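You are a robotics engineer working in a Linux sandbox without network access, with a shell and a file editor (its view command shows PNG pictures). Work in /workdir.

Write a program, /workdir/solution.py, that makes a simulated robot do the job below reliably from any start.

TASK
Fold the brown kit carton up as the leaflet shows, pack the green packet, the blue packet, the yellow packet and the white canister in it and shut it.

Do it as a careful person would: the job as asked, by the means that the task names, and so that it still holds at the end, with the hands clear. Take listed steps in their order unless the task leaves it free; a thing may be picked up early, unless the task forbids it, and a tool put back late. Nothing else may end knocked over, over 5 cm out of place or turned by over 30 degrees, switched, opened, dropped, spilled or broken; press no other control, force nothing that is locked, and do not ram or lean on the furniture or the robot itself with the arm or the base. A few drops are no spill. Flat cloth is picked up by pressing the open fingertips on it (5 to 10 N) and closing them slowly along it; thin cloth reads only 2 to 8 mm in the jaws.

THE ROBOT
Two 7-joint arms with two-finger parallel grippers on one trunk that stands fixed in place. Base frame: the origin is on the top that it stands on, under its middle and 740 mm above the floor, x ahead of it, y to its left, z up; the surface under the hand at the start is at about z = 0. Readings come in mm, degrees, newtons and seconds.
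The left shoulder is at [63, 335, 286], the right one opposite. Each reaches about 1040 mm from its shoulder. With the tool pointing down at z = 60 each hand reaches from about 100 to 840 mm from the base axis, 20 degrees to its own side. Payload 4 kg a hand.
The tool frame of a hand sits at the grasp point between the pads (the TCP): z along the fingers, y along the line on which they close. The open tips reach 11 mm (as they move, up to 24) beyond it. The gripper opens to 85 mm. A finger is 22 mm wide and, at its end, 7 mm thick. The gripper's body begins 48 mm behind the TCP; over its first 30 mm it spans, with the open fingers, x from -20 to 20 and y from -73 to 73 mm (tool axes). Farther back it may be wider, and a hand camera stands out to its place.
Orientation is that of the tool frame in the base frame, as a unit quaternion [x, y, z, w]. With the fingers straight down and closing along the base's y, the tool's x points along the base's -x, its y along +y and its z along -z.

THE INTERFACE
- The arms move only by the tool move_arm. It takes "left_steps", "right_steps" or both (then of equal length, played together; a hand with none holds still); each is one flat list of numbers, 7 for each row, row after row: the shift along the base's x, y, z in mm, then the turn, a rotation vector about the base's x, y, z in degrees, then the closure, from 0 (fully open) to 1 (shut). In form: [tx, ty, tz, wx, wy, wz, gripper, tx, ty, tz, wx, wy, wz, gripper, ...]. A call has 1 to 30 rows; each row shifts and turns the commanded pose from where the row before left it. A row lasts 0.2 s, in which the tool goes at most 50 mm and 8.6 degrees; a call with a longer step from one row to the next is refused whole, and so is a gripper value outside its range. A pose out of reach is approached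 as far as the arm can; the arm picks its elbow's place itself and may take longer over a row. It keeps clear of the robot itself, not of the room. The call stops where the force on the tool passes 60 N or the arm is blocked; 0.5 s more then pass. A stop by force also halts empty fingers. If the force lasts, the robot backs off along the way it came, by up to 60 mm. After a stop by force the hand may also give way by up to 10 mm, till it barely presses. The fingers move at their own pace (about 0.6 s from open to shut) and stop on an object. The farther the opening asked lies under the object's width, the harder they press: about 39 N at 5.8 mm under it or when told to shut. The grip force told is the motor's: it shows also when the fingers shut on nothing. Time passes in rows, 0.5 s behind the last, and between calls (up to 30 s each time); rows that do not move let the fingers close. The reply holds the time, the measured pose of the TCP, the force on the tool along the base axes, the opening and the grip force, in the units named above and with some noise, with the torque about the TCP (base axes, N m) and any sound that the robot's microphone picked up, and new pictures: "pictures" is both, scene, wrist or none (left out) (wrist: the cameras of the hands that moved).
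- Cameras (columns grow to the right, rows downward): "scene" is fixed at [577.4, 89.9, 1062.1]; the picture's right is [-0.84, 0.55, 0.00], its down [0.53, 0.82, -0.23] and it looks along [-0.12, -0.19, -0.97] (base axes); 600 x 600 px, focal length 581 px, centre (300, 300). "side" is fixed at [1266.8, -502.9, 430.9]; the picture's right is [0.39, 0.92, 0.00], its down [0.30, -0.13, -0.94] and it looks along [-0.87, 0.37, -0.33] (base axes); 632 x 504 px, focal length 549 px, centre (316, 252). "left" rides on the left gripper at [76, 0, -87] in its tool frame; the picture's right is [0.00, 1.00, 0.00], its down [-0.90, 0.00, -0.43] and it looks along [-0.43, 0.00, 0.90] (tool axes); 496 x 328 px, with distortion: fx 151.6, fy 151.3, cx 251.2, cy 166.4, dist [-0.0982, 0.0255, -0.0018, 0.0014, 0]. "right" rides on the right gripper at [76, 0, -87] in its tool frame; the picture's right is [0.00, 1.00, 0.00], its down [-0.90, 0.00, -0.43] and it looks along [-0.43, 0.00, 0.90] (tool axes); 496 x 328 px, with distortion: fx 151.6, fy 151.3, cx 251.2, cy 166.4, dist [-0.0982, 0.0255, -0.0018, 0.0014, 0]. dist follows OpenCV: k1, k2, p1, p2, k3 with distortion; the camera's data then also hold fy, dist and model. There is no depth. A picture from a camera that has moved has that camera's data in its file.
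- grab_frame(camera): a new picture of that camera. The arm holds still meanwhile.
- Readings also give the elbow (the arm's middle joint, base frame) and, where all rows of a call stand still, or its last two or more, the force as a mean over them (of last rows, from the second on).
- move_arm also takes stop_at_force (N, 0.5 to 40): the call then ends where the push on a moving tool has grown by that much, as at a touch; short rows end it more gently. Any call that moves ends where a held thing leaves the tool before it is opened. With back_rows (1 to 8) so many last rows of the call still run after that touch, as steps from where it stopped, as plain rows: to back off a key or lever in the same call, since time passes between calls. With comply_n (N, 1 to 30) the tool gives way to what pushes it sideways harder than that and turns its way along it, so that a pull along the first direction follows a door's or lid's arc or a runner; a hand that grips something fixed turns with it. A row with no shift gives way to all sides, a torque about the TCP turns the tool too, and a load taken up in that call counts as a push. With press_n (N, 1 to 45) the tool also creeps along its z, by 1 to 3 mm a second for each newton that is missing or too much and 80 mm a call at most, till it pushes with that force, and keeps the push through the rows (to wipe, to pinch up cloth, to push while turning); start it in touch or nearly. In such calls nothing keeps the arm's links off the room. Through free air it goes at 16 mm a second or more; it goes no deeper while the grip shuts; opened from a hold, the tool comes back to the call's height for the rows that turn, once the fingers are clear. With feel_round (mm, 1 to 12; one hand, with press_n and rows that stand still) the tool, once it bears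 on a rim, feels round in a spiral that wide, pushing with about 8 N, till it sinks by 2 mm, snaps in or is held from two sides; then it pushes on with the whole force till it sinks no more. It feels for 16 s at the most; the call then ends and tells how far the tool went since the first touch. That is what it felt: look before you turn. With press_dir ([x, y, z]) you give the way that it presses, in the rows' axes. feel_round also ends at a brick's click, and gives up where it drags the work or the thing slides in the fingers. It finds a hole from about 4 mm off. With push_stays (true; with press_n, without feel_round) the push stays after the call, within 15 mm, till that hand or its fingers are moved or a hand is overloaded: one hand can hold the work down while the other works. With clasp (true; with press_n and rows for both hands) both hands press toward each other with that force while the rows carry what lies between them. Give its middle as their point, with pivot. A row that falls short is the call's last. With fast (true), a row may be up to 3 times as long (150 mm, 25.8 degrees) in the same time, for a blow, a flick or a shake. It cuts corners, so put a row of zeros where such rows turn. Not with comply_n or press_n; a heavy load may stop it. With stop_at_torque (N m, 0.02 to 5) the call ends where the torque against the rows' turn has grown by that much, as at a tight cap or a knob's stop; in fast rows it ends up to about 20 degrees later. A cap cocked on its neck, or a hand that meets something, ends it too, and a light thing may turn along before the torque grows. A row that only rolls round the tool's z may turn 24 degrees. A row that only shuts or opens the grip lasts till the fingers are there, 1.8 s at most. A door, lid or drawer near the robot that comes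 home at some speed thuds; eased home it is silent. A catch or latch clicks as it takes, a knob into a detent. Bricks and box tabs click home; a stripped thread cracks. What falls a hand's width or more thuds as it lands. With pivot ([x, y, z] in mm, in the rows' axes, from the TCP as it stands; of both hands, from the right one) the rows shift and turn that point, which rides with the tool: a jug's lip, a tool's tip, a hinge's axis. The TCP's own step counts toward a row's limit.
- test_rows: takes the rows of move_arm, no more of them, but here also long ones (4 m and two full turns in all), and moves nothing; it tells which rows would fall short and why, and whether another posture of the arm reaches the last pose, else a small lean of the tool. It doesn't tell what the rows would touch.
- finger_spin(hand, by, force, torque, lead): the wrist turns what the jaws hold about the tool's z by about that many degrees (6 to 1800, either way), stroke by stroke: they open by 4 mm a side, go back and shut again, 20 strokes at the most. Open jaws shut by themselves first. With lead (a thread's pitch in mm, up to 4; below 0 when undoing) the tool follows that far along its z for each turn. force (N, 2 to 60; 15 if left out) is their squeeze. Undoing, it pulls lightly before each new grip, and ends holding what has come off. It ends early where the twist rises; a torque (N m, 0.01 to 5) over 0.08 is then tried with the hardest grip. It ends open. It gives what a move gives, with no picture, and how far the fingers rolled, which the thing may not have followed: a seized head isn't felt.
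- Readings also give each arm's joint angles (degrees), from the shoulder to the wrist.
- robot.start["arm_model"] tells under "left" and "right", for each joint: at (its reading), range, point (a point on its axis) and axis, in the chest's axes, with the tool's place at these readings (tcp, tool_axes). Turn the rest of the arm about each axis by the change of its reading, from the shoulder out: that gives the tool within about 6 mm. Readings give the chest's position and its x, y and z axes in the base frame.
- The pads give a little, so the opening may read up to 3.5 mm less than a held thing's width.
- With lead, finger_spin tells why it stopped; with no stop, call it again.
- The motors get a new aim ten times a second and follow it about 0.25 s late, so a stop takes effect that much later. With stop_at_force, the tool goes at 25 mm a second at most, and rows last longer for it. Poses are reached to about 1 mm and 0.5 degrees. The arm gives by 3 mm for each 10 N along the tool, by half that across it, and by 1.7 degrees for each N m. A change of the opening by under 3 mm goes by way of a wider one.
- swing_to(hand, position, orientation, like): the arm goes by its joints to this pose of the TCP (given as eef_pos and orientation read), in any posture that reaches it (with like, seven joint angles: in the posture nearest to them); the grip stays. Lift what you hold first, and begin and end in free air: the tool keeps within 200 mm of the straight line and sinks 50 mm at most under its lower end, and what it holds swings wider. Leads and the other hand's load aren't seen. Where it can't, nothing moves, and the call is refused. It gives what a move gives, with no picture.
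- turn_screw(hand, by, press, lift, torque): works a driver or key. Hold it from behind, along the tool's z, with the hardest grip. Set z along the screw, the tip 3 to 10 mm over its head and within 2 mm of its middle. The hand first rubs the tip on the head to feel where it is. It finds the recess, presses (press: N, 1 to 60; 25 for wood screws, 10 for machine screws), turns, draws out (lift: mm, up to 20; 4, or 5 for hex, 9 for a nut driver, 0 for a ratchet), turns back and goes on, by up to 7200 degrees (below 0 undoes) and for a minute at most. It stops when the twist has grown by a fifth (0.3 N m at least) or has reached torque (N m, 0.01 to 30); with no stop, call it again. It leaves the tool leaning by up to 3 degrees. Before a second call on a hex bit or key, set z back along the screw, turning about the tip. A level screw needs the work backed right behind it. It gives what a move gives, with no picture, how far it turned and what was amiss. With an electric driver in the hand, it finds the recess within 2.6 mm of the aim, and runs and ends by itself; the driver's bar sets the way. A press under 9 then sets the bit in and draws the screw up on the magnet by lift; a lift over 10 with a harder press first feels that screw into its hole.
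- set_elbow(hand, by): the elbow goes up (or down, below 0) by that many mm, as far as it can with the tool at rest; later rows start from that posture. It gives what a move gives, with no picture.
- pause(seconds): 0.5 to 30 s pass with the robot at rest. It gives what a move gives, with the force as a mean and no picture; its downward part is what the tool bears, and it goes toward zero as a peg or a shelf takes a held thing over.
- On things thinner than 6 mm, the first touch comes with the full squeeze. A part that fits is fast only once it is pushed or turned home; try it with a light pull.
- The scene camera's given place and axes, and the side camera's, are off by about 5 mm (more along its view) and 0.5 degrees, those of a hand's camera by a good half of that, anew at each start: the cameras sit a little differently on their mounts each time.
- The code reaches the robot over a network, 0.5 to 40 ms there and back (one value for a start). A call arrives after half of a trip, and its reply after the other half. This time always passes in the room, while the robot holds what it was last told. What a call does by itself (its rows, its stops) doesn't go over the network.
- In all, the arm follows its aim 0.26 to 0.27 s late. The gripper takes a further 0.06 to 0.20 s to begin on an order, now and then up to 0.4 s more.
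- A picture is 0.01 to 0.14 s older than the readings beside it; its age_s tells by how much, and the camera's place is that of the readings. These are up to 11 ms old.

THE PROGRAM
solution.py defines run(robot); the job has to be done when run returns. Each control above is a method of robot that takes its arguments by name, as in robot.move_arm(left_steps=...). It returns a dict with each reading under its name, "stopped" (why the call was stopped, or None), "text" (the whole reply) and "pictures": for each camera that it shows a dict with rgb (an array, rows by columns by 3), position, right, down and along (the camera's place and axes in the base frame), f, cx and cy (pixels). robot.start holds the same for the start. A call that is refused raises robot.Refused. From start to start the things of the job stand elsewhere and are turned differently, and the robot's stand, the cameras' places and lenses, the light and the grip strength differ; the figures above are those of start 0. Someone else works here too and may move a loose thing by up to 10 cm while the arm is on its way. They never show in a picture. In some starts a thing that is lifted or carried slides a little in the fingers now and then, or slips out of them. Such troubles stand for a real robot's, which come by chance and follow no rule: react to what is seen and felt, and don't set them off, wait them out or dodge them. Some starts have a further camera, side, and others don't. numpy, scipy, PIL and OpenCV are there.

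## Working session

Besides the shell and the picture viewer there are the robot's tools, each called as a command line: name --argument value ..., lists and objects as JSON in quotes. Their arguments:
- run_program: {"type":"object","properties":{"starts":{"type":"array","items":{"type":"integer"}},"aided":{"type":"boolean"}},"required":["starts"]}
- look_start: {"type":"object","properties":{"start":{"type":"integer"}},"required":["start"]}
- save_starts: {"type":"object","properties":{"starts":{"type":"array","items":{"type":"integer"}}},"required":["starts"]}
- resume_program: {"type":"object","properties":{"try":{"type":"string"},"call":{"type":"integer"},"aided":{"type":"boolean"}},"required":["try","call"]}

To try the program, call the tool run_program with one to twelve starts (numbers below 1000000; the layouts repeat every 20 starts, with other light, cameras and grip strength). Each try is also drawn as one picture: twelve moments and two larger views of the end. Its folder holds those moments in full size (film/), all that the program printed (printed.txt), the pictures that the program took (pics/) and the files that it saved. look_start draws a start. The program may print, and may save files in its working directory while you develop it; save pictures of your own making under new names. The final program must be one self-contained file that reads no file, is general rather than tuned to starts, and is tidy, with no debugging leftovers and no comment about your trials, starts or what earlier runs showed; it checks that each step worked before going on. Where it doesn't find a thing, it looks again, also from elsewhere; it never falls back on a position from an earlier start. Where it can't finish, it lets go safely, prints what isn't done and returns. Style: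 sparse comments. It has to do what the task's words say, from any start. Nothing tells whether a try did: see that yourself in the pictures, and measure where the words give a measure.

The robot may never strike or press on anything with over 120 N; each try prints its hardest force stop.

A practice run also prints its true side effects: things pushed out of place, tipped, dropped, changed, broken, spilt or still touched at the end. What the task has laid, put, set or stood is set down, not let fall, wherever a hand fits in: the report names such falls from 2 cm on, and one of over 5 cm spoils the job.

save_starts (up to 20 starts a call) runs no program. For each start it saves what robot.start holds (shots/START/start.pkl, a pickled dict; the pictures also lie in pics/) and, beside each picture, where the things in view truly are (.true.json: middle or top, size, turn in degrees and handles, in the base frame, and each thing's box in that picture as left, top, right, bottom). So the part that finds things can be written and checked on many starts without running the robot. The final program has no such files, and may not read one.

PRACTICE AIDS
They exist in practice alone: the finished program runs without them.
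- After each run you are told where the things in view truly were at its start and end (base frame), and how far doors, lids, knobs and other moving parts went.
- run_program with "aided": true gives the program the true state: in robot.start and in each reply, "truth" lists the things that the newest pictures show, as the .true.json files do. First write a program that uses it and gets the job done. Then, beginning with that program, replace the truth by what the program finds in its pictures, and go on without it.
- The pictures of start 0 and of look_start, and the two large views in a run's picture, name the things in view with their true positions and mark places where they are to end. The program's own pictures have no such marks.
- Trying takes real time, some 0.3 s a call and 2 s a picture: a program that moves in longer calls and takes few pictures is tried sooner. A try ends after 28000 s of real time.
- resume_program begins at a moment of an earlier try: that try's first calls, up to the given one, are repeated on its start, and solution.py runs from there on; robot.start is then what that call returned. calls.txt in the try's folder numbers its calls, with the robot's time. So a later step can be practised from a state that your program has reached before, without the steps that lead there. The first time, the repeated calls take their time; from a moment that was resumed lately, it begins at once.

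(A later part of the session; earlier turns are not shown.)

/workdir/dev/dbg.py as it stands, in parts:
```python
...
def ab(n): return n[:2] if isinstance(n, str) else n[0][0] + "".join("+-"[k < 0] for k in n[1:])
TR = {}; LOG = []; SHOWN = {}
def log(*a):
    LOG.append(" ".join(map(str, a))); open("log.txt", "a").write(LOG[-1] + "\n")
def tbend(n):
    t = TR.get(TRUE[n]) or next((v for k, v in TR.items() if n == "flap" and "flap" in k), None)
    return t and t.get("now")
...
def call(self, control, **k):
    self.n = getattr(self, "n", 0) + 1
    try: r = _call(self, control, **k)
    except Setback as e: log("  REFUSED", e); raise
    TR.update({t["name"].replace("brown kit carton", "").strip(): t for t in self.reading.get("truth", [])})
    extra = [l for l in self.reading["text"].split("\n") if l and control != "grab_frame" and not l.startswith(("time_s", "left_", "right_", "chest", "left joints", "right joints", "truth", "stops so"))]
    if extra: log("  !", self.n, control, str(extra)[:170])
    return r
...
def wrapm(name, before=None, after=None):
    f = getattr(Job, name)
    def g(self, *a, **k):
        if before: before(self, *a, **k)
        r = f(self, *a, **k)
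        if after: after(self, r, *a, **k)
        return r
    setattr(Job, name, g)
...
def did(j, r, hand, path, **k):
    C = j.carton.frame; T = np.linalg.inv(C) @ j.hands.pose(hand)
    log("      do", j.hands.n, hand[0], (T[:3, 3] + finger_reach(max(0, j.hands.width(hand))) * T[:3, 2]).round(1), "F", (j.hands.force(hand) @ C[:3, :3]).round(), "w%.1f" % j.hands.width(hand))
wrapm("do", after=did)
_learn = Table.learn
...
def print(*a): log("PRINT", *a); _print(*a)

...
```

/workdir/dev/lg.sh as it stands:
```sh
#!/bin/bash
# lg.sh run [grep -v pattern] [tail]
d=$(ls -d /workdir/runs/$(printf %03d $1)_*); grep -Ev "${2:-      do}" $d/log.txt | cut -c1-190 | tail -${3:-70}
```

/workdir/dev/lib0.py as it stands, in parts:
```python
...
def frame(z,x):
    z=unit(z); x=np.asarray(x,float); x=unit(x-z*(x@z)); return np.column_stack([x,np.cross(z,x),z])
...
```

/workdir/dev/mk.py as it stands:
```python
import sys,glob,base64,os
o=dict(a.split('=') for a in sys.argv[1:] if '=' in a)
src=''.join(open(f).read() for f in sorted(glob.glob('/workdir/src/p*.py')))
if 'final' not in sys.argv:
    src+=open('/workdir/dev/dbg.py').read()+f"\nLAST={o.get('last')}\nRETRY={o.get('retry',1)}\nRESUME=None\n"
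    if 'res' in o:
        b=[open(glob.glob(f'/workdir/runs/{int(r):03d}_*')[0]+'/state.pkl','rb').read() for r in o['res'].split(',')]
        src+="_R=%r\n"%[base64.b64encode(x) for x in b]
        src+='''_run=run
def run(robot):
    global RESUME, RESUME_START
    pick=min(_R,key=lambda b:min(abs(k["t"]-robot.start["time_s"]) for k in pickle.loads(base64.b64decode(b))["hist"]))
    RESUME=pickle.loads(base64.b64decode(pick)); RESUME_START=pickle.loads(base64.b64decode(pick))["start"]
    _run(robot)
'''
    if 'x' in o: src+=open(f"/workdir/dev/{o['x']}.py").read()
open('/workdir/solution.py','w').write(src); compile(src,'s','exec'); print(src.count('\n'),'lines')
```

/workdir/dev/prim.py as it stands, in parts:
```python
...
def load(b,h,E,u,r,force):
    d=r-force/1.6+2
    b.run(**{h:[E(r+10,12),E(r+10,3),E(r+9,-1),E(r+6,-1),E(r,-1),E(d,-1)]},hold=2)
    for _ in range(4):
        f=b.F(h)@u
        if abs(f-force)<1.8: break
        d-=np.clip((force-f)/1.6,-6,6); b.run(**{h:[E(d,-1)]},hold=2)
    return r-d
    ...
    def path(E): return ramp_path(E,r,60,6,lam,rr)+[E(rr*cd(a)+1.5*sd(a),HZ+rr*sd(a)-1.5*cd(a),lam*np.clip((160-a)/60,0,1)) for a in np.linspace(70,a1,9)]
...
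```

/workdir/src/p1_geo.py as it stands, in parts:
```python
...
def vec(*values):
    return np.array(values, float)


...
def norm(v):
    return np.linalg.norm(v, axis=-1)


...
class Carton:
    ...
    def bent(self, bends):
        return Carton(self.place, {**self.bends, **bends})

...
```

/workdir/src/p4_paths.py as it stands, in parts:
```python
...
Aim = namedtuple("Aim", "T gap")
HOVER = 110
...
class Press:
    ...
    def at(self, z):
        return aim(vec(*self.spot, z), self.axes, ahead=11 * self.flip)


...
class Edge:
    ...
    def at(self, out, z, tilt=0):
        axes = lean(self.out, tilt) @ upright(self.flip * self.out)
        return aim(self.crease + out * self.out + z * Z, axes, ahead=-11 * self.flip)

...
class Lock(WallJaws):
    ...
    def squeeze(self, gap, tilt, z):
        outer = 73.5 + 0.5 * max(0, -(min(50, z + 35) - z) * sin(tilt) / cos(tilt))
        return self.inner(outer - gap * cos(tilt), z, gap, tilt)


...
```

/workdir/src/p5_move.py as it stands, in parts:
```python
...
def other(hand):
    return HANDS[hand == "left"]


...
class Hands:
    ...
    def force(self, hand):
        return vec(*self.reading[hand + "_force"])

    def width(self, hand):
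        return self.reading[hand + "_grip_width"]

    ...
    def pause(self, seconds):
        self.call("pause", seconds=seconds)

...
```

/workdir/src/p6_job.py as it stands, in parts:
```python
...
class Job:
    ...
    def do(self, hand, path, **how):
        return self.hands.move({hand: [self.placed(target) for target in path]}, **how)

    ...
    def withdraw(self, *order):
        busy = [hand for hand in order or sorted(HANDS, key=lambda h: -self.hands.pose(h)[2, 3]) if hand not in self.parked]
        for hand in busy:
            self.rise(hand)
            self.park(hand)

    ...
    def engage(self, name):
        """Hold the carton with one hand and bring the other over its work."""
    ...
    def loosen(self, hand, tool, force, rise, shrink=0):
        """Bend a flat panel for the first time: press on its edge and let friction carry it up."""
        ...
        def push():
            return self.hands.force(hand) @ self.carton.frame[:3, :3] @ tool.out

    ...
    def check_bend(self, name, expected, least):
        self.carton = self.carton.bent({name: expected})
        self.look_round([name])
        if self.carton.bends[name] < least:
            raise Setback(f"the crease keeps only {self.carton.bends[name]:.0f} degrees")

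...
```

run_program --starts '[3,4,17,10]' --aided true

```text
start 3: the program ran to its end; ended at 93 s after 33 calls; force stops 0; side effects: none; picture: runs/047_start3/film.png
truly, at the start (base frame, mm): brown kit carton middle [258.0, -338.0, 2.0], turned 62.0 degrees; green packet middle [325.0, -636.0, 9.0], turned -26.0 degrees; brown kit carton inside top [257.0, -337.0, 3.0], turned 62.0 degrees; blue packet middle [169.0, -624.0, 9.0], turned 34.0 degrees; yellow packet middle [324.0, -75.0, 9.0], turned -63.0 degrees; white canister middle [308.0, -170.0, 9.0], turned -74.0 degrees; carton leaflet middle [-7.0, -706.0, 133.0], turned 93.0 degrees; brown kit carton right front ear middle [399.0, -282.0, 2.0], turned to -0.0 degrees (shut 90.0, open 0.0); brown kit carton left front ear middle [289.0, -486.0, 2.0], turned to -0.0 degrees (shut 90.0, open 0.0); brown kit carton right side middle [314.0, -236.0, 2.0], turned to 0.0 degrees (shut 90.0, open 0.0); brown kit carton left side middle [203.0, -440.0, 2.0], turned to 0.0 degrees (shut 90.0, open 0.0)
truly, at the end (base frame, mm): brown kit carton middle [258.0, -338.0, 2.0], turned 62.0 degrees; green packet middle [325.0, -636.0, 9.0], turned -26.0 degrees; brown kit carton inside top [257.0, -337.0, 3.0], turned 62.0 degrees; blue packet middle [169.0, -624.0, 9.0], turned 34.0 degrees; yellow packet middle [324.0, -75.0, 9.0], turned -63.0 degrees; white canister middle [308.0, -170.0, 9.0], turned -74.0 degrees; brown kit carton left front ear middle [289.0, -486.0, 2.0], turned to -0.0 degrees (shut 90.0, open 0.0); brown kit carton left side middle [203.0, -440.0, 2.0], turned to 0.0 degrees (shut 90.0, open 0.0); brown kit carton inner wall middle [392.0, -410.0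, 2.0], turned to -0.0 degrees (shut 90.0, open 0.0); brown kit carton wall top middle [368.0, -397.0, 2.0], turned to -0.0 degrees (shut 90.0, open 0.0); brown kit carton front wall middle [343.0, -384.0, 2.0], turned to -0.0 degrees (shut 90.0, open 0.0); brown kit carton left back ear middle [119.0, -394.0, 2.0], turned to 0.0 degrees (shut 90.0, open 0.0)
truly, parts that move: brown kit carton right front ear turns from 90 (shut) to 0 (open) degrees: -0 at the start, -0 to -0 on the way, -0 at the end; brown kit carton left front ear turns from 90 (shut) to 0 (open) degrees: -0 at the start, -0 to -0 on the way, -0 at the end; brown kit carton right side turns from 90 (shut) to 0 (open) degrees: 0 at the start, 0 to 0 on the way, 0 at the end; brown kit carton left side turns from 90 (shut) to 0 (open) degrees: 0 at the start, 0 to 0 on the way, 0 at the end; brown kit carton inner wall turns from 90 (shut) to 0 (open) degrees: -0 at the start, -0 to -0 on the way, -0 at the end; brown kit carton wall top turns from 90 (shut) to 0 (open) degrees: -0 at the start, -0 to -0 on the way, -0 at the end; brown kit carton front wall turns from 90 (shut) to 0 (open) degrees: -0 at the start, -0 to -0 on the way, -0 at the end; brown kit carton left back ear turns from 90 (shut) to 0 (open) degrees: 0 at the start, 0 to 0 on the way, 0 at the end
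END call 33 real 62 fr=-0 to=-0 in=-0 ba=-0 li=-0 s+=0 w+=0 e++=-0 e-+=0 s-=0 e+-=-0 e--=0

start 4: the program ran to its end; ended at 87 s after 33 calls; force stops 0; side effects: none; picture: runs/047_start4/film.png
truly, at the start (base frame, mm): brown kit carton middle [237.0, -229.0, 2.0], turned 59.0 degrees; green packet middle [311.0, -458.0, 9.0], turned -121.0 degrees; brown kit carton inside top [236.0, -228.0, 3.0], turned 59.0 degrees; blue packet middle [176.0, -436.0, 9.0], turned -70.0 degrees; yellow packet middle [297.0, -19.0, 9.0], turned 155.0 degrees; white canister middle [273.0, 42.0, 9.0], turned 87.0 degrees; brown kit carton right side middle [297.0, -130.0, 2.0], turned to 0.0 degrees (shut 90.0, open 0.0); brown kit carton right front ear middle [380.0, -180.0, 2.0], turned to -0.0 degrees (shut 90.0, open 0.0); brown kit carton right back ear middle [215.0, -81.0, 2.0], turned to 0.0 degrees (shut 90.0, open 0.0); brown kit carton left front ear middle [261.0, -379.0, 2.0], turned to -0.0 degrees (shut 90.0, open 0.0); brown kit carton front wall middle [320.0, -279.0, 2.0], turned to -0.0 degrees (shut 90.0, open 0.0); brown kit carton wall top middle [344.0, -293.0, 2.0], turned to -0.0 degrees (shut 90.0, open 0.0); brown kit carton right lid wing middle [128.0, -41.0, 2.0], turned to 0.0 degrees (shut 90.0, open 0.0); brown kit carton inner wall middle [367.0, -307.0, 2.0], turned to -0.0 degrees (shut 90.0, open 0.0); brown kit carton back wall middle [154.0, -180.0, 2.0], turned to -0.0 degrees (shut 90.0, open 0.0); brown kit carton lid middle [76.0, -133.0, 2.0], turned to -0.0 degrees (shut 90.0, open 0.0)
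truly, at the end (base frame, mm): brown kit carton middle [237.0, -229.0, 2.0], turned 59.0 degrees; green packet middle [311.0, -458.0, 9.0], turned -121.0 degrees; brown kit carton inside top [236.0, -228.0, 3.0], turned 59.0 degrees; blue packet middle [176.0, -436.0, 9.0], turned -70.0 degrees; yellow packet middle [297.0, -19.0, 9.0], turned 155.0 degrees; white canister middle [273.0, 42.0, 9.0], turned 87.0 degrees; brown kit carton left front ear middle [261.0, -379.0, 2.0], turned to -0.0 degrees (shut 90.0, open 0.0); brown kit carton inner wall middle [367.0, -307.0, 2.0], turned to -0.0 degrees (shut 90.0, open 0.0)
truly, parts that move: brown kit carton right side turns from 90 (shut) to 0 (open) degrees: 0 at the start, 0 to 0 on the way, 0 at the end; brown kit carton right front ear turns from 90 (shut) to 0 (open) degrees: -0 at the start, -0 to -0 on the way, -0 at the end; brown kit carton right back ear turns from 90 (shut) to 0 (open) degrees: 0 at the start, 0 to 0 on the way, 0 at the end; brown kit carton left front ear turns from 90 (shut) to 0 (open) degrees: -0 at the start, -0 to -0 on the way, -0 at the end; brown kit carton front wall turns from 90 (shut) to 0 (open) degrees: -0 at the start, -0 to -0 on the way, -0 at the end; brown kit carton wall top turns from 90 (shut) to 0 (open) degrees: -0 at the start, -0 to -0 on the way, -0 at the end; brown kit carton right lid wing turns from 90 (shut) to 0 (open) degrees: 0 at the start, 0 to 0 on the way, 0 at the end; brown kit carton inner wall turns from 90 (shut) to 0 (open) degrees: -0 at the start, -0 to -0 on the way, -0 at the end
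END call 33 real 61 fr=-0 to=-0 in=-0 ba=-0 li=-0 s+=0 w+=0 e++=-0 e-+=0 s-=0 w-=0 e+-=-0 e--=0

start 17: the program ran to its end; ended at 87 s after 33 calls; force stops 0; side effects: none; picture: runs/047_start17/film.png
truly, at the start (base frame, mm): brown kit carton middle [269.0, -285.0, 2.0], turned 93.0 degrees; green packet middle [212.0, -477.0, 9.0], turned -148.0 degrees; brown kit carton inside top [267.0, -285.0, 3.0], turned 93.0 degrees; blue packet middle [299.0, -514.0, 9.0], turned 91.0 degrees; yellow packet middle [242.0, 63.0, 9.0], turned -104.0 degrees; white canister middle [232.0, -64.0, 9.0], turned -151.0 degrees; brown kit carton right front ear middle [361.0, -164.0, 2.0], turned to -0.0 degrees (shut 90.0, open 0.0); brown kit carton right side middle [264.0, -169.0, 2.0], turned to 0.0 degrees (shut 90.0, open 0.0); brown kit carton right back ear middle [168.0, -173.0, 2.0], turned to 0.0 degrees (shut 90.0, open 0.0); brown kit carton wall top middle [393.0, -279.0, 2.0], turned to -0.0 degrees (shut 90.0, open 0.0); brown kit carton front wall middle [365.0, -280.0, 2.0], turned to -0.0 degrees (shut 90.0, open 0.0); brown kit carton inner wall middle [420.0, -278.0, 2.0], turned to -0.0 degrees (shut 90.0, open 0.0); brown kit carton left front ear middle [372.0, -396.0, 2.0], turned to -0.0 degrees (shut 90.0, open 0.0); brown kit carton left side middle [274.0, -401.0, 2.0], turned to 0.0 degrees (shut 90.0, open 0.0); brown kit carton back wall middle [173.0, -289.0, 2.0], turned to -0.0 degrees (shut 90.0, open 0.0); brown kit carton right lid wing middle [74.0, -188.0, 2.0], turned to 0.0 degrees (shut 90.0, open 0.0)
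truly, at the end (base frame, mm): brown kit carton middle [269.0, -285.0, 2.0], turned 93.0 degrees; green packet middle [212.0, -477.0, 9.0], turned -148.0 degrees; brown kit carton inside top [267.0, -285.0, 3.0], turned 93.0 degrees; blue packet middle [299.0, -514.0, 9.0], turned 91.0 degrees; yellow packet middle [242.0, 63.0, 9.0], turned -104.0 degrees; white canister middle [232.0, -64.0, 9.0], turned -151.0 degrees; brown kit carton left side middle [274.0, -401.0, 2.0], turned to 0.0 degrees (shut 90.0, open 0.0); brown kit carton left front ear middle [372.0, -396.0, 2.0], turned to -0.0 degrees (shut 90.0, open 0.0); brown kit carton left back ear middle [179.0, -405.0, 2.0], turned to 0.0 degrees (shut 90.0, open 0.0)
truly, parts that move: brown kit carton right front ear turns from 90 (shut) to 0 (open) degrees: -0 at the start, -0 to -0 on the way, -0 at the end; brown kit carton right side turns from 90 (shut) to 0 (open) degrees: 0 at the start, 0 to 0 on the way, 0 at the end; brown kit carton right back ear turns from 90 (shut) to 0 (open) degrees: 0 at the start, 0 to 0 on the way, 0 at the end; brown kit carton wall top turns from 90 (shut) to 0 (open) degrees: -0 at the start, -0 to -0 on the way, -0 at the end; brown kit carton front wall turns from 90 (shut) to 0 (open) degrees: -0 at the start, -0 to -0 on the way, -0 at the end; brown kit carton inner wall turns from 90 (shut) to 0 (open) degrees: -0 at the start, -0 to -0 on the way, -0 at the end; brown kit carton left front ear turns from 90 (shut) to 0 (open) degrees: -0 at the start, -0 to -0 on the way, -0 at the end; brown kit carton left side turns from 90 (shut) to 0 (open) degrees: 0 at the start, 0 to 0 on the way, 0 at the end
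END call 33 real 60 fr=-0 to=-0 in=-0 ba=-0 li=-0 s+=0 w+=0 e++=-0 e-+=0 s-=0 w-=0 e+-=-0 e--=0

start 10: the program ran to its end; ended at 92 s after 35 calls; force stops 0; side effects: none; picture: runs/047_start10/film.png
truly, at the start (base frame, mm): brown kit carton middle [252.0, -12.0, 2.0], turned -96.0 degrees; green packet middle [184.0, 211.0, 9.0], turned -64.0 degrees; brown kit carton inside top [254.0, -12.0, 3.0], turned -96.0 degrees; blue packet middle [295.0, 233.0, 9.0], turned -148.0 degrees; yellow packet middle [165.0, -237.0, 9.0], turned -78.0 degrees; white canister middle [256.0, -218.0, 9.0], turned 127.0 degrees; brown kit carton right lid wing middle [431.0, -136.0, 2.0], turned to 0.0 degrees (shut 90.0, open 0.0); brown kit carton left lid wing middle [452.0, 74.0, 2.0], turned to 0.0 degrees (shut 90.0, open 0.0); brown kit carton left back ear middle [359.0, 94.0, 2.0], turned to 0.0 degrees (shut 90.0, open 0.0); carton leaflet middle [488.0, 373.0, 133.0], turned -80.0 degrees; brown kit carton lid flap middle [525.0, -39.0, 2.0], turned to 0.0 degrees (shut 90.0, open 0.0); brown kit carton lid middle [439.0, -30.0, 2.0], turned to -0.0 degrees (shut 90.0, open 0.0); brown kit carton right back ear middle [336.0, -137.0, 2.0], turned to 0.0 degrees (shut 90.0, open 0.0); brown kit carton back wall middle [348.0, -22.0, 2.0], turned to -0.0 degrees (shut 90.0, open 0.0); brown kit carton left side middle [263.0, 103.0, 2.0], turned to 0.0 degrees (shut 90.0, open 0.0); brown kit carton right side middle [241.0, -128.0, 2.0], turned to 0.0 degrees (shut 90.0, open 0.0)
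truly, at the end (base frame, mm): brown kit carton middle [252.0, -12.0, 2.0], turned -96.0 degrees; green packet middle [184.0, 211.0, 9.0], turned -64.0 degrees; brown kit carton inside top [254.0, -12.0, 3.0], turned -96.0 degrees; blue packet middle [295.0, 233.0, 9.0], turned -148.0 degrees; yellow packet middle [165.0, -237.0, 9.0], turned -78.0 degrees; white canister middle [256.0, -218.0, 9.0], turned 127.0 degrees; carton leaflet middle [488.0, 373.0, 133.0], turned -80.0 degrees
truly, parts that move: brown kit carton right lid wing turns from 90 (shut) to 0 (open) degrees: 0 at the start, 0 to 0 on the way, 0 at the end; brown kit carton left lid wing turns from 90 (shut) to 0 (open) degrees: 0 at the start, 0 to 0 on the way, 0 at the end; brown kit carton left back ear turns from 90 (shut) to 0 (open) degrees: 0 at the start, 0 to 0 on the way, 0 at the end; brown kit carton lid flap turns from 90 (shut) to 0 (open) degrees: 0 at the start, 0 to 0 on the way, 0 at the end; brown kit carton lid turns from 90 (shut) to 0 (open) degrees: -0 at the start, -0 to -0 on the way, -0 at the end; brown kit carton right back ear turns from 90 (shut) to 0 (open) degrees: 0 at the start, 0 to 0 on the way, 0 at the end; brown kit carton back wall turns from 90 (shut) to 0 (open) degrees: -0 at the start, -0 to -0 on the way, -0 at the end; brown kit carton left side turns from 90 (shut) to 0 (open) degrees: 0 at the start, 0 to 0 on the way, 0 at the end
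END call 35 real 60 fr=-0 to=-0 ba=-0 li=-0 fl=0 s+=0 w+=0 e++=-0 e-+=0 s-=0 w-=0 e+-=-0 e--=0
```

```bash
cd /workdir; for r in 47 48 49 50; do dev/lg.sh $r; done
```

```text
/workdir/runs/047_start4/log.txt:STEP 0 call 0 t=0 real=0 finding the things
/workdir/runs/047_start4/log.txt:    things g:1/-1 b:1/1 y:2/0 w:1/-0
/workdir/runs/047_start4/log.txt:  33 87s survey a0.96 [ 237. -228.  329.] err [-0.4  0.5  0.3]
/workdir/runs/047_start4/log.txt:  cams scene[10.   3.7  1.6  0.   0.1 -0.3] right[-2.3 -1.2  6.1  0.  -0.  -0.5] left[-0.6 -0.8 -5.4 -0.1 -0.1 -0.2] side[ 0.2  4.5 -4.9 -0.  -0.  -0.2] leaf
/workdir/runs/047_start4/log.txt:PRINT END call 33 real 61 fr=-0 to=-0 in=-0 ba=-0 li=-0 s+=0 w+=0 e++=-0 e-+=0 s-=0 w-=0 e+-=-0 e--=0grep: /workdir/runs/047_start10: Is a directory
grep: /workdir/runs/047_start17: Is a directory
grep: /workdir/runs/047_start3: Is a directory
ls: cannot access '/workdir/runs/048_*': No such file or directory
grep: /log.txt: No such file or directory
ls: cannot access '/workdir/runs/049_*': No such file or directory
grep: /log.txt: No such file or directory
ls: cannot access '/workdir/runs/050_*': No such file or directory
grep: /log.txt: No such file or directory
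```

```bash
cd /workdir; cat > dev/lg.sh <<'EOF'
#!/bin/bash
# lg.sh run[_start] [grep -v pattern] [tail]
r=${1%%_*}; s='*'; [[ $1 == *_* ]] && s=${1#*_}
for d in /workdir/runs/$(printf %03d $r)_start$s; do echo "== $(basename $d)"; grep -Ev "${2:-      do}" $d/log.txt | cut -c1-${W:-190} | tail -${3:-70}; done
EOF
python3 - <<'EOF'
s=open('dev/mk.py').read()
s=s.replace("""b=[open(glob.glob(f'/workdir/runs/{int(r):03d}_*')[0]+'/state.pkl','rb').read() for r in o['res'].split(',')]""",
"""b=[open(glob.glob(f'/workdir/runs/{int(r.split("_")[0]):03d}_start'+(r.split("_")+["*"])[1])[0]+'/state.pkl','rb').read() for r in o['res'].split(',')]""")
open('dev/mk.py','w').write(s)
EOF
W=260 dev/lg.sh 47 "STEP|PRINT"; python3 - <<'EOF'
import json,glob
for i in (3,4,17,10):
    for f in glob.glob(f'/workdir/shots/{i}/pics/*.true.json')+glob.glob(f'/workdir/shots/{i}/*.true.json'):
        d=json.load(open(f)); d=d if isinstance(d,list) else d.get('things',d)
        for t in d:
            if 'leaflet' in t['name']: print(i,t['centre'],t['yaw'],t.get('size'))
EOF
```

```text
== 047_start10
    things g:2/1 b:1/0 y:1/1 w:1/0
  35 92s survey a0.98 [253. -11. 175.] err [-0.9 -0.6  0.5]
  cams scene[ 1.9 -3.   3.1  0.6  0.2 -0. ] right[ 0.3  1.8 -1.8  0.  -0.3  0.2] left[ 1.   0.9  2.5 -0.1  0.1 -0.1] side[-1.3  2.4 -1.3 -0.3 -0.3  0.1] leaflet (array([500., 364.]), [488.0, 373.0, 133.0])
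== 047_start17
    things g:1/0 b:2/0 y:1/3 w:1/-0
  33 87s survey a0.98 [ 269. -285.    3.] err [-0.3 -0.4 -0.3]
  cams scene[  0.4  -3.7 -10.8  -0.2   0.4  -0.7] right[ 1.2  2.7 -1.4  0.2 -0.  -0.4] left[-1.8 -1.3 -4.3 -0.  -0.1 -0.2] side[-8.7 -0.3  3.5 -0.   0.3  0. ] leaflet (array([ -28., -692.]), [-26.0, -689.0, 133.0])
== 047_start3
    things g:1/-1 b:2/4 y:2/1 w:1/0
  33 93s survey a0.97 [ 258. -337.  331.] err [-0.7  1.2 -0.6]
  cams scene[ 4.6  1.9  7.1 -0.4  0.2  0.4] right[-1.3  1.4 -3.6 -0.3  0.1  0.1] left[-1.1 -1.   6.9 -0.1  0.5  0. ] side[-1.1  1.1 -0.9 -0.1 -0.2  0.1] leaflet (array([ -16., -704.]), [-7.0, -706.0, 133.0])
== 047_start4
    things g:1/-1 b:1/1 y:2/0 w:1/-0
  33 87s survey a0.96 [ 237. -228.  329.] err [-0.4  0.5  0.3]
  cams scene[10.   3.7  1.6  0.   0.1 -0.3] right[-2.3 -1.2  6.1  0.  -0.  -0.5] left[-0.6 -0.8 -5.4 -0.1 -0.1 -0.2] side[ 0.2  4.5 -4.9 -0.  -0.  -0.2] leaflet (array([ -40., -656.]), [-34.0, -657.0, 133.0])
3 [-7.0, -706.0, 133.0] 93.0 [420.0, 193.0, 265.0]
3 [-7.0, -706.0, 133.0] 93.0 [420.0, 193.0, 265.0]
3 [-7.0, -706.0, 133.0] 93.0 [420.0, 193.0, 265.0]
3 [-7.0, -706.0, 133.0] 93.0 [420.0, 193.0, 265.0]
10 [488.0, 373.0, 133.0] -80.0 [420.0, 193.0, 265.0]
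10 [488.0, 373.0, 133.0] -80.0 [420.0, 193.0, 265.0]
10 [488.0, 373.0, 133.0] -80.0 [420.0, 193.0, 265.0]
10 [488.0, 373.0, 133.0] -80.0 [420.0, 193.0, 265.0]
```

```bash
cd /workdir; python3 - <<'EOF'
s=open('dev/dbg.py').read()
s=s.replace('''"w%.1f" % j.hands.width(hand))
wrapm("do"''','''"w%.1f" % j.hands.width(hand), *(["oF", (j.hands.force(other(hand)) @ C[:3, :3]).round()] if other(hand) not in j.parked else []), *peek(j))
PEEK = []
def peek(j):
    if not PEEK: return []
    j.hands.call("grab_frame", camera=PEEK[0]); t = TR.get("")
    return [f"{ab(n)}={tbend(n)}" for n in PEEK[1:]] + ([((vec(*t["centre"]) - j.carton.frame[:3, 3]) @ j.carton.frame[:3, :3]).round()] if t else [])
wrapm("do"''')
open('dev/dbg.py','w').write(s)
EOF
cat > dev/x1.py <<'EOF'
_roll = Job.roll_front
def roll_front(self):
    holder, _, hand, tool = self.engage("front")
    self.loosen(hand, tool, 11, 50, 3)
    PEEK[:] = ["side", "front", "top", "inner"]
    self.do(hand, tool.path + tool.push[:2])
    for target in tool.push[2:]:
        if norm(self.hands.force(hand)) < 12:
            self.do(hand, [target], step=6)
    self.hands.pause(3)
    self.do(hand, tool.leave, step=15)
    self.carton = self.carton.bent({"top": 55, "inner": 16})
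    self.check_bend("front", 52, 30)
def lock_front(self):
    holder, _, hand, tool = self.engage("inner")
    self.do(hand, tool.path[:2])
    self.do(hand, tool.path[2:4], step=8)
    for t in tool.path[4:]: self.do(hand, [t], step=4)
    self.withdraw(holder)
    self.hands.heard = ""
    for g, t, z in ((36, 5, 24), (36, 0, 18), (34, -5, 12), (28, -10, 12), (24, -15, 12)):
        self.do(hand, [tool.squeeze(g, t, z)], step=4)
    self.do(hand, [Aim(tool.squeeze(17.5, -15, 12).T, 0)], settle=4)
    for w, t, z in ((15, -10, 13), (12, -5, 14), (9.5, 0, 16)):
        self.do(hand, [Aim(tool.squeeze(w, t, z).T, 0)], step=3, settle=3)
    self.do(hand, [Aim(tool.squeeze(9.5, 0, 16).T, 8)], settle=4)
    for z in (12, 8, 4, 0):
        if self.hands.force(hand)[2] < 35: self.do(hand, [Aim(tool.squeeze(9.5, 0, z).T, 8)], step=2, settle=3)
    self.do(hand, [Aim(tool.squeeze(9.5, 0, 8).T, 8)], settle=2)
    self.do(hand, [tool.at(68, 12, 60)], settle=3)
    self.do(hand, [tool.at(68, HOVER, 60)])
Job.roll_front, Job.lock_front = roll_front, lock_front
EOF
python3 dev/mk.py res=45 last=9 retry=0 x=x1
```

```text
1897 lines
```

resume_program --try "045_start18" --call 238 --aided true

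```text
start 18: the program ran to its end; ended at 598 s after 108 calls; force stops 0; side effects: none; picture: runs/048_start18/film.png
truly, at the start (base frame, mm): brown kit carton middle [407.0, -48.0, 2.0], turned 129.0 degrees; green packet middle [557.0, -217.0, 9.0], turned 176.0 degrees; brown kit carton inside top [405.0, -49.0, 3.0], turned 129.0 degrees; blue packet middle [603.0, -136.0, 9.0], turned -126.0 degrees; yellow packet middle [189.0, 29.0, 9.0], turned -33.0 degrees; white canister middle [191.0, 183.0, 9.0], turned 89.0 degrees; brown kit carton left back ear middle [405.0, -198.0, 2.0], turned to 0.0 degrees (shut 90.0, open 0.0); brown kit carton left side middle [480.0, -138.0, 2.0], turned to 0.0 degrees (shut 90.0, open 0.0); brown kit carton left lid wing middle [325.0, -249.0, 2.0], turned to 0.0 degrees (shut 90.0, open 0.0); brown kit carton right front ear middle [410.0, 104.0, 2.0], turned to -0.0 degrees (shut 90.0, open 0.0); brown kit carton left front ear middle [555.0, -77.0, 2.0], turned to -0.0 degrees (shut 90.0, open 0.0); brown kit carton back wall middle [332.0, -108.0, 2.0], turned to -0.0 degrees (shut 90.0, open 0.0); brown kit carton inner wall middle [525.0, 48.0, 2.0], turned to -0.0 degrees (shut 90.0, open 0.0); brown kit carton wall top middle [503.0, 30.0, 2.0], turned to -0.0 degrees (shut 90.0, open 0.0); brown kit carton front wall middle [482.0, 13.0, 2.0], turned to -0.0 degrees (shut 90.0, open 0.0); brown kit carton right side middle [334.0, 43.0, 2.0], turned to 0.0 degrees (shut 90.0, open 0.0)
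truly, at the end (base frame, mm): brown kit carton middle [445.0, -86.0, 2.0], turned 127.0 degrees; green packet middle [598.0, -300.0, 9.0], turned 176.0 degrees; brown kit carton inside top [443.0, -87.0, 3.0], turned 127.0 degrees; blue packet middle [527.0, -373.0, 9.0], turned -124.0 degrees; yellow packet middle [189.0, 29.0, 9.0], turned -33.0 degrees; white canister middle [191.0, 183.0, 9.0], turned 89.0 degrees; brown kit carton wall top middle [499.0, -45.0, 51.0], turned to 80.1 degrees (shut 90.0, open 0.0); brown kit carton inner wall middle [496.0, -47.0, 28.0], turned to 98.9 degrees (shut 90.0, open 0.0); brown kit carton front wall middle [502.0, -43.0, 26.0], turned to 89.5 degrees (shut 90.0, open 0.0); brown kit carton left front ear middle [537.0, -94.0, 26.0], turned to 89.6 degrees (shut 90.0, open 0.0); brown kit carton right front ear middle [462.0, 5.0, 26.0], turned to 89.6 degrees (shut 90.0, open 0.0); brown kit carton left side middle [500.0, -159.0, 26.0], turned to 90.2 degrees (shut 90.0, open 0.0); brown kit carton right side middle [390.0, -13.0, 26.0], turned to 90.2 degrees (shut 90.0, open 0.0); brown kit carton left back ear middle [428.0, -179.0, 26.0], turned to 87.2 degrees (shut 90.0, open 0.0); brown kit carton right back ear middle [351.0, -77.0, 26.0], turned to 87.3 degrees (shut 90.0, open 0.0); brown kit carton back wall middle [368.0, -144.0, 2.0], turned to -0.0 degrees (shut 90.0, open 0.0)
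truly, parts that move: brown kit carton left back ear turns from 90 (shut) to 0 (open) degrees: 0 at the start, -13.5 to 152.1 on the way, 87.2 at the end; brown kit carton left side turns from 90 (shut) to 0 (open) degrees: 0 at the start, 0 to 141.1 on the way, 90.2 at the end; brown kit carton left lid wing turns from 90 (shut) to 0 (open) degrees: 0 at the start, 0 to 0 on the way, 0 at the end; brown kit carton right front ear turns from 90 (shut) to 0 (open) degrees: -0 at the start, -13.6 to 152.5 on the way, 89.6 at the end; brown kit carton left front ear turns from 90 (shut) to 0 (open) degrees: -0 at the start, -13.6 to 154.6 on the way, 89.6 at the end; brown kit carton back wall turns from 90 (shut) to 0 (open) degrees: -0 at the start, -0 to 1.1 on the way, -0 at the end; brown kit carton inner wall turns from 90 (shut) to 0 (open) degrees: -0 at the start, -1.1 to 110.1 on the way, 98.9 at the end; brown kit carton wall top turns from 90 (shut) to 0 (open) degrees: -0 at the start, -1.1 to 98.6 on the way, 80.1 at the end
END call 346 real 148 fr=90 to=80 in=99 ba=-0 li=-0 s+=90 e++=90 e-+=87 s-=90 e+-=90 e--=87
```

```bash
cd /workdir; dev/lg.sh 48 "xxx|things" 48
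```

```text
== 048_start18
      do 252 l [186.1   0.3   0.9] F [10. -0.  1.] w0.2 oF [-8.  1. 40.]
      do 253 l [161.8  -0.1  50.7] F [ 0.  0. -0.] w0.2 oF [-9.  1. 41.]
      do 254 l [195.6   0.2  50.7] F [ 0. -0.  0.] w0.2 oF [-9.  0. 40.]
      do 255 l [186.2  -0.1  -0.2] F [ 7. -2. -0.] w0.2 oF [-9. -0. 40.]
      do 256 l [186.3  -0.1   0.3] F [ 8. -2. -0.] w0.2 oF [-8. -0. 39.]
      do 257 l [186.3  -0.1   0.2] F [11. -1. -0.] w0.2 oF [-9.  0. 40.]
      do 258 l [166.5   0.   52.2] F [7. 0. 2.] w0.2 oF [-9.  1. 40.]
      do 259 l [193.4   1.7  50.5] F [ 0. -0.  0.] w0.2 oF [-9.  1. 40.]
  262 500s look a0.92 [443. -85.  37.] err [-0.5  1.2  0.3] to=0/6
      do 264 l [63.  -0.2 78.9] F [3. 1. 1.] w0.2 oF [-7.  1. 40.] fr=91.2 to=21.5 in=9.4 [ 1. -0.  1.]
      do 266 l [56.4 -0.  74.6] F [4. 2. 2.] w0.2 oF [-7. -0. 40.] fr=91.6 to=30.4 in=12.3 [ 1. -0.  1.]
      do 268 l [49.5 -1.3 67. ] F [2. 1. 3.] w0.2 oF [-8.  1. 39.] fr=91.6 to=45.7 in=12.3 [ 1. -0.  1.]
      do 270 l [46.9 -1.5 62.5] F [2. 2. 8.] w0.2 oF [-8.  0. 40.] fr=91.7 to=56.3 in=9.9 [ 1. -0.  1.]
      do 272 l [45.5 -1.9 59. ] F [ 2.  5. 14.] w0.2 oF [-8.  1. 40.] fr=91.7 to=65.7 in=9.2 [ 1. -0.  1.]
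      do 275 l [129.    0.6 120.4] F [-1. -1.  0.] w0.2 oF [-6.  0. 40.] fr=52.2 to=36.4 in=1.3 [ 1. -0.  1.]
  284 534s look a0.97 [444. -86.  37.] err [-0.1 -0.1 -0. ] fr=53/52 to=8/36 in=32/1
STEP 8 call 284 t=534 real=67 locking the front wall
  287 541s look a0.88 [443. -85.  37.] err [-0.5  1.1  0.2]
      do 288 r [-16.5   5.7   6.3] F [-9. -0. 37.] w0.0 fr=52.0 to=36.4 in=1.3 [ 0. -1.  1.]
  296 550s look a0.95 [443. -85.  37.] err [-0.2  0.9  0.2] to=18/36 in=23/1
  engage right left Press F [-6. -4. 37.]
      do 297 l [136.9  -1.6  66.4] F [1. 1. 4.] w55.5 oF [-8. -1. 36.] fr=37.8 to=55.9 in=5.6 [ 0. -1.  1.]
      do 299 l [64.6 -1.  52.4] F [1. 1. 2.] w57.1 oF [-7.  0. 37.] fr=91.0 to=60.5 in=7.7 [ 0. -1.  1.]
      do 301 l [62.4 -1.  48.2] F [ 1. -0.  6.] w57.2 oF [-8.  0. 36.] fr=91.1 to=66.4 in=9.4 [ 0. -1.  1.]
      do 303 l [54.5 -1.1 44.5] F [ 1. -2.  6.] w42.5 oF [-7.  0. 37.] fr=90.8 to=78.5 in=10.9 [ 1. -0.  1.]
      do 305 l [54.8 -1.4 39.5] F [1. 0. 8.] w42.5 oF [-7.  0. 37.] fr=90.7 to=88.7 in=11.8 [ 1. -0.  1.]
  ! 307 move_arm ['stopped in row 4 (left hand): the held thing left the tool; the commanded pose is now the measured one']
      do 308 l [56.  -0.4 29. ] F [0. 2. 3.] w34.8 oF [-10.  -1.  42.] fr=90.5 to=97.3 in=26.1 [ 1. -0.  1.]
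      do 312 l [54.9 -1.  24. ] F [0. 2. 3.] w37.8 fr=90.5 to=98.2 in=30.9 [ 0. -1.  2.]
  ! 314 move_arm ['stopped in row 4 (left hand): the held thing left the tool; the commanded pose is now the measured one']
      do 315 l [55.7 -1.4 21. ] F [1. 0. 5.] w37.2 fr=90.5 to=98.5 in=36.3 [ 2. -1.  2.]
      do 317 l [58.3 -1.5 16.9] F [0. 1. 6.] w35.2 fr=90.5 to=98.6 in=45.6 [ 1. -0.  2.]
      do 319 l [61.7  0.4 15.9] F [ 0. -1.  4.] w29.5 fr=90.5 to=97.6 in=58.8 [-1.  0.  2.]
      do 321 l [63.9 -1.7 19.1] F [-1.  2.  6.] w30.8 fr=90.5 to=97.1 in=59.5 [ 0. -1.  3.]
      do 323 l [70.8 -0.6 18.3] F [ 3.  0. 10.] w16.0 fr=90.5 to=70.0 in=110.0 [-1.  0.  2.]
      do 325 l [68.9 -0.7 17.5] F [0. 2. 7.] w15.1 fr=90.5 to=70.0 in=110.1 [-2. -0.  2.]
      do 327 l [67.5 -1.5 17.2] F [-0.  1.  6.] w11.1 fr=90.5 to=70.0 in=110.1 [-1. -1.  2.]
      do 329 l [68.9 -0.3 16.7] F [-0.  0.  3.] w9.4 fr=90.0 to=70.1 in=109.9 [0. 1. 2.]
      do 331 l [69.1 -0.5 15.3] F [-0. -1. -1.] w9.4 fr=89.7 to=77.2 in=103.2 [ 1. -0.  2.]
      do 333 l [69.  -0.5 15.3] F [-1.  2.  5.] w9.4 fr=89.7 to=77.2 in=103.2 [ 1. -0.  2.]
      do 335 l [69.1 -0.8 15.2] F [-0.  5. 14.] w9.4 fr=89.7 to=78.3 in=102.1 [ 1. -0.  2.]
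  ! 337 move_arm ['heard: click, click']
      do 337 l [69.1 -2.5 14.3] F [-1.  4. 16.] w9.4 fr=89.9 to=80.2 in=100.2 [ 1. -1.  2.]
      do 339 l [69.4 -3.2 11.3] F [-0.  4. 16.] w9.4 fr=90.0 to=80.2 in=100.2 [ 1. -1.  2.]
      do 341 l [69.3 -3.3 11.2] F [ 2. -0.  4.] w9.4 fr=90.0 to=80.2 in=100.2 [ 1. -1.  2.]
      do 343 l [67.4 -0.8 11.7] F [0. 0. 0.] w60.2 fr=89.5 to=80.1 in=98.9 [ 1. -1.  2.]
      do 345 l [ 67.5  -1.7 109.3] F [-0. -0.  0.] w60.2 fr=89.5 to=80.1 in=98.9 [ 1. -1.  2.]
PRINT END call 346 real 148 fr=90 to=80 in=99 ba=-0 li=-0 s+=90 e++=90 e-+=87 s-=90 e+-=90 e--=87
```

```bash
cd /workdir; for r in 041 042; do echo == $r; cut -c1-175 runs/${r}_*/printed.txt | tail -42 | grep -v "^LOOK  \[[^=]*$"; done; cat dev/e14.py | cut -c1-330
```

```text
== 041
resumed 559.6 559.6
568 over l:[ 33.8 -40.8  86.8] F[ 0. -1.  1.] w80.7 r:[-15.4  14.8  79.1] F[-0. -0.  0.]
LOOK  [0. 0. 2.] -137.0 0 bw=90 fw=90 iw=97 llw=87 ls=89 lid=65 lf=55 rlw=87 rs=89 wt=82
572 back l:[ 33.7 -40.9  87. ] F[0. 0. 1.] w80.7 r:[-84.  -45.1  35.4] F[-1.  0.  1.]
LOOK  [0. 0. 2.] -137.0 0 lbe=90
573 (66, 81, 68) l:[ 32.  -42.7  78.1] F[2. 0. 2.] w68.6 r:[-85.3 -45.1  35.6] F[-2.  0.  0.]
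LOOK  [0. 0. 2.] -137.0 0 bw=89 lid=69 lf=74
574 (55, 76, 57) l:[ 26.3 -43.8  77.1] F[ 4. -1.  4.] w57.6 r:[-86.7 -45.2  35.2] F[-3. -0. -0.]
LOOK  [0. 0. 2.] -137.0 0 bw=86 lid=73 lf=96
576 (58, 70, 60) l:[ 27.1 -43.6  72.5] F[ 1. -0. 10.] w61.5 r:[-86.9 -45.1  35.1] F[-5.  1. -0.]
LOOK  [0. 0. 2.] -137.0 0 lid=76 lf=89
578 (62, 66, 60) l:[ 27.4 -43.6  71.6] F[-1.  2. 19.] w62.4 r:[-86.6 -45.2  35.1] F[-4.  1.  0.]
  STOP stopped in row 3 (left hand): the held thing left the tool; 
  STOP stopped in row 3 (left hand): the held thing left the tool; 
582 (72, 57, 60) l:[ 31.4 -43.7  69.2] F[-9.  6. 36.] w65.7 r:[-84.4 -44.8  36.3] F[-0.  1. -1.]
LOOK  [ 2. -1.  1.] -136.0 0 bw=90 iw=92 lid=71 lf=92 wt=87
583 (74, 52, 60) l:[ 31.4 -43.5  67.6] F[-10.   6.  44.] w67.1 r:[-84.4 -44.8  36.3] F[ 2.  1. -1.]
LOOK  [ 2. -1.  1.] -136.0 0 iw=88 wt=91
  STOP stopped in row 4 (left hand): the held thing left the tool; 
LOOK up [6. 2. 2.] -136.0 0 bw=83 iw=84 lid=59 lf=53 wt=95
LOOK free [6. 2. 2.] -136.0 0 
LOOK end [6. 2. 2.] -136.0 0 
== 042
resumed 559.6 559.6
568 over l:[ 38.7 -41.7  89.7] F[ 0. -0.  0.] w70.7 r:[-15.4  14.6  79.1] F[0. 0. 1.]
LOOK  [0. 0. 2.] -137.0 0 bw=90 fw=90 iw=97 llw=87 ls=89 lid=64 lf=56 rlw=87 rs=89 wt=82
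572 back l:[ 38.7 -41.9  89.7] F[0. 0. 1.] w70.7 r:[-84.1 -45.2  35.4] F[-1.  0.  1.]
LOOK  [0. 0. 2.] -137.0 0 lbe=90
573 (62, 79) l:[ 27.3 -42.6  76.5] F[1. 0. 1.] w71.1 r:[-86.2 -45.2  35.6] F[-2. -1. -0.]
LOOK  [0. 0. 2.] -137.0 0 bw=87 lid=70 lf=80
574 (50, 73) l:[ 17.5 -41.8  71.7] F[11. -2.  5.] w70.8 r:[-90.5 -44.3  33.8] F[-10.   1.   0.]
LOOK  [-4.  1.  2.] -137.0 0 bw=85 lid=74 lf=92
576 (50, 67) l:[ 17.2 -41.7  67.4] F[10.  0.  9.] w71.3 r:[-90.9 -44.   33.3] F[-10.   0.   0.]
LOOK  [-4.  1.  2.] -137.0 0 lid=76
578 (52, 64) l:[ 17.6 -41.8  63.4] F[ 5. -1.  5.] w72.1 r:[-88.8 -44.6  33.9] F[-7.  1.  1.]
LOOK  [-1. -0.  2.] -137.0 0 lid=78 lf=101
  STOP stopped in row 4 (left hand): the held thing left the tool; 
580 (64, 60) l:[ 28.8 -41.9  57.1] F[-3. -1.  3.] w69.9 r:[-83.7 -45.2  36.8] F[-0.  0. -0.]
LOOK  [4. 1. 2.] -136.0 0 lid=85 lf=92
582 (72, 54) l:[ 36.7 -41.6  51.7] F[-2.  0.  4.] w70.2 r:[-83.7 -45.2  36.8] F[ 0. -1. -0.]
LOOK  [8. 2. 2.] -135.0 0 bw=88 lid=90 lf=90
583 (72, 52) l:[ 37.1 -41.7  50. ] F[-1. -0.  3.] w70.1 r:[-83.8 -45.1  36.7] F[0. 0. 0.]
LOOK  [9. 1. 2.] -135.0 0 lid=91
LOOK up [9. 1. 2.] -135.0 0 lf=88
LOOK free [9. 1. 2.] -135.0 0 
LOOK end [9. 1. 2.] -135.0 0 
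def run(robot):
    b=Bot(robot); b.refit(); y=-45
    def E(d,z,lam=0,y=-10): return b.W(A(-71.5-d,y,z),lean(-X,lam),G,[-11,0,24])
    def over(f,r=112,lam=25,y=-10): return E(-(r*sd(f)-1.5*cd(f)),50.7+r*cd(f)+1.5*sd(f),lam,y)
    b.run(right=[over(65,75,25,15)])
    def K(xB,z,gap,f):
        g=gfor(gap); return b.W(A(xB-gap/2,y,z+4),rot(X,22)@frame(-Z,Y*f),g,[0,0,reach(g)])
    p,R=b.cmd['left']; b.run(left=[(p+Z*17,R,1),(p+Z*17+b.C@A(30,0,0),R,1),(p+Z*110+b.C@A(30,0,0),R,1)])
    f=(1,-1)[b.prep('left',[[K(76,125,80,f),K(60,55,60,f)] for f in(-1,)])-1]
    b.run(left=[K(76,125,70,f)]*3+[K(76,105,70,f),K(75,92,70,f)],hold=2); b.log('over'); b.look()
    b.run(right=[over(50,75,25,15),E(5,100,25),E(14,60,20,y),E(12,38,5,y),E(4,38,5,y),E(1,38,5,y)],step=20,hold=2); b.log('back'); b.look()
    for k in(((69,85),(62,79)),((55,75),(50,73)),((49,70),(50,67)),((52,64),),((57,62),(64,60)),((70,57),(72,54)),((72,52),)):
        b.run(left=[K(*a,70,f) for a in k],hold=2); b.log(k[-1]); b.look(); assert b.F('left')[2]<20
    b.pause(10)
    b.run(left=[K(72,120,70,f)],step=15); b.look('up'); b.run(right=[E(15,35,5,y),E(15,120,5,y)]); b.look('free'); b.pause(20); b.look('end',('side','scene'))
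```

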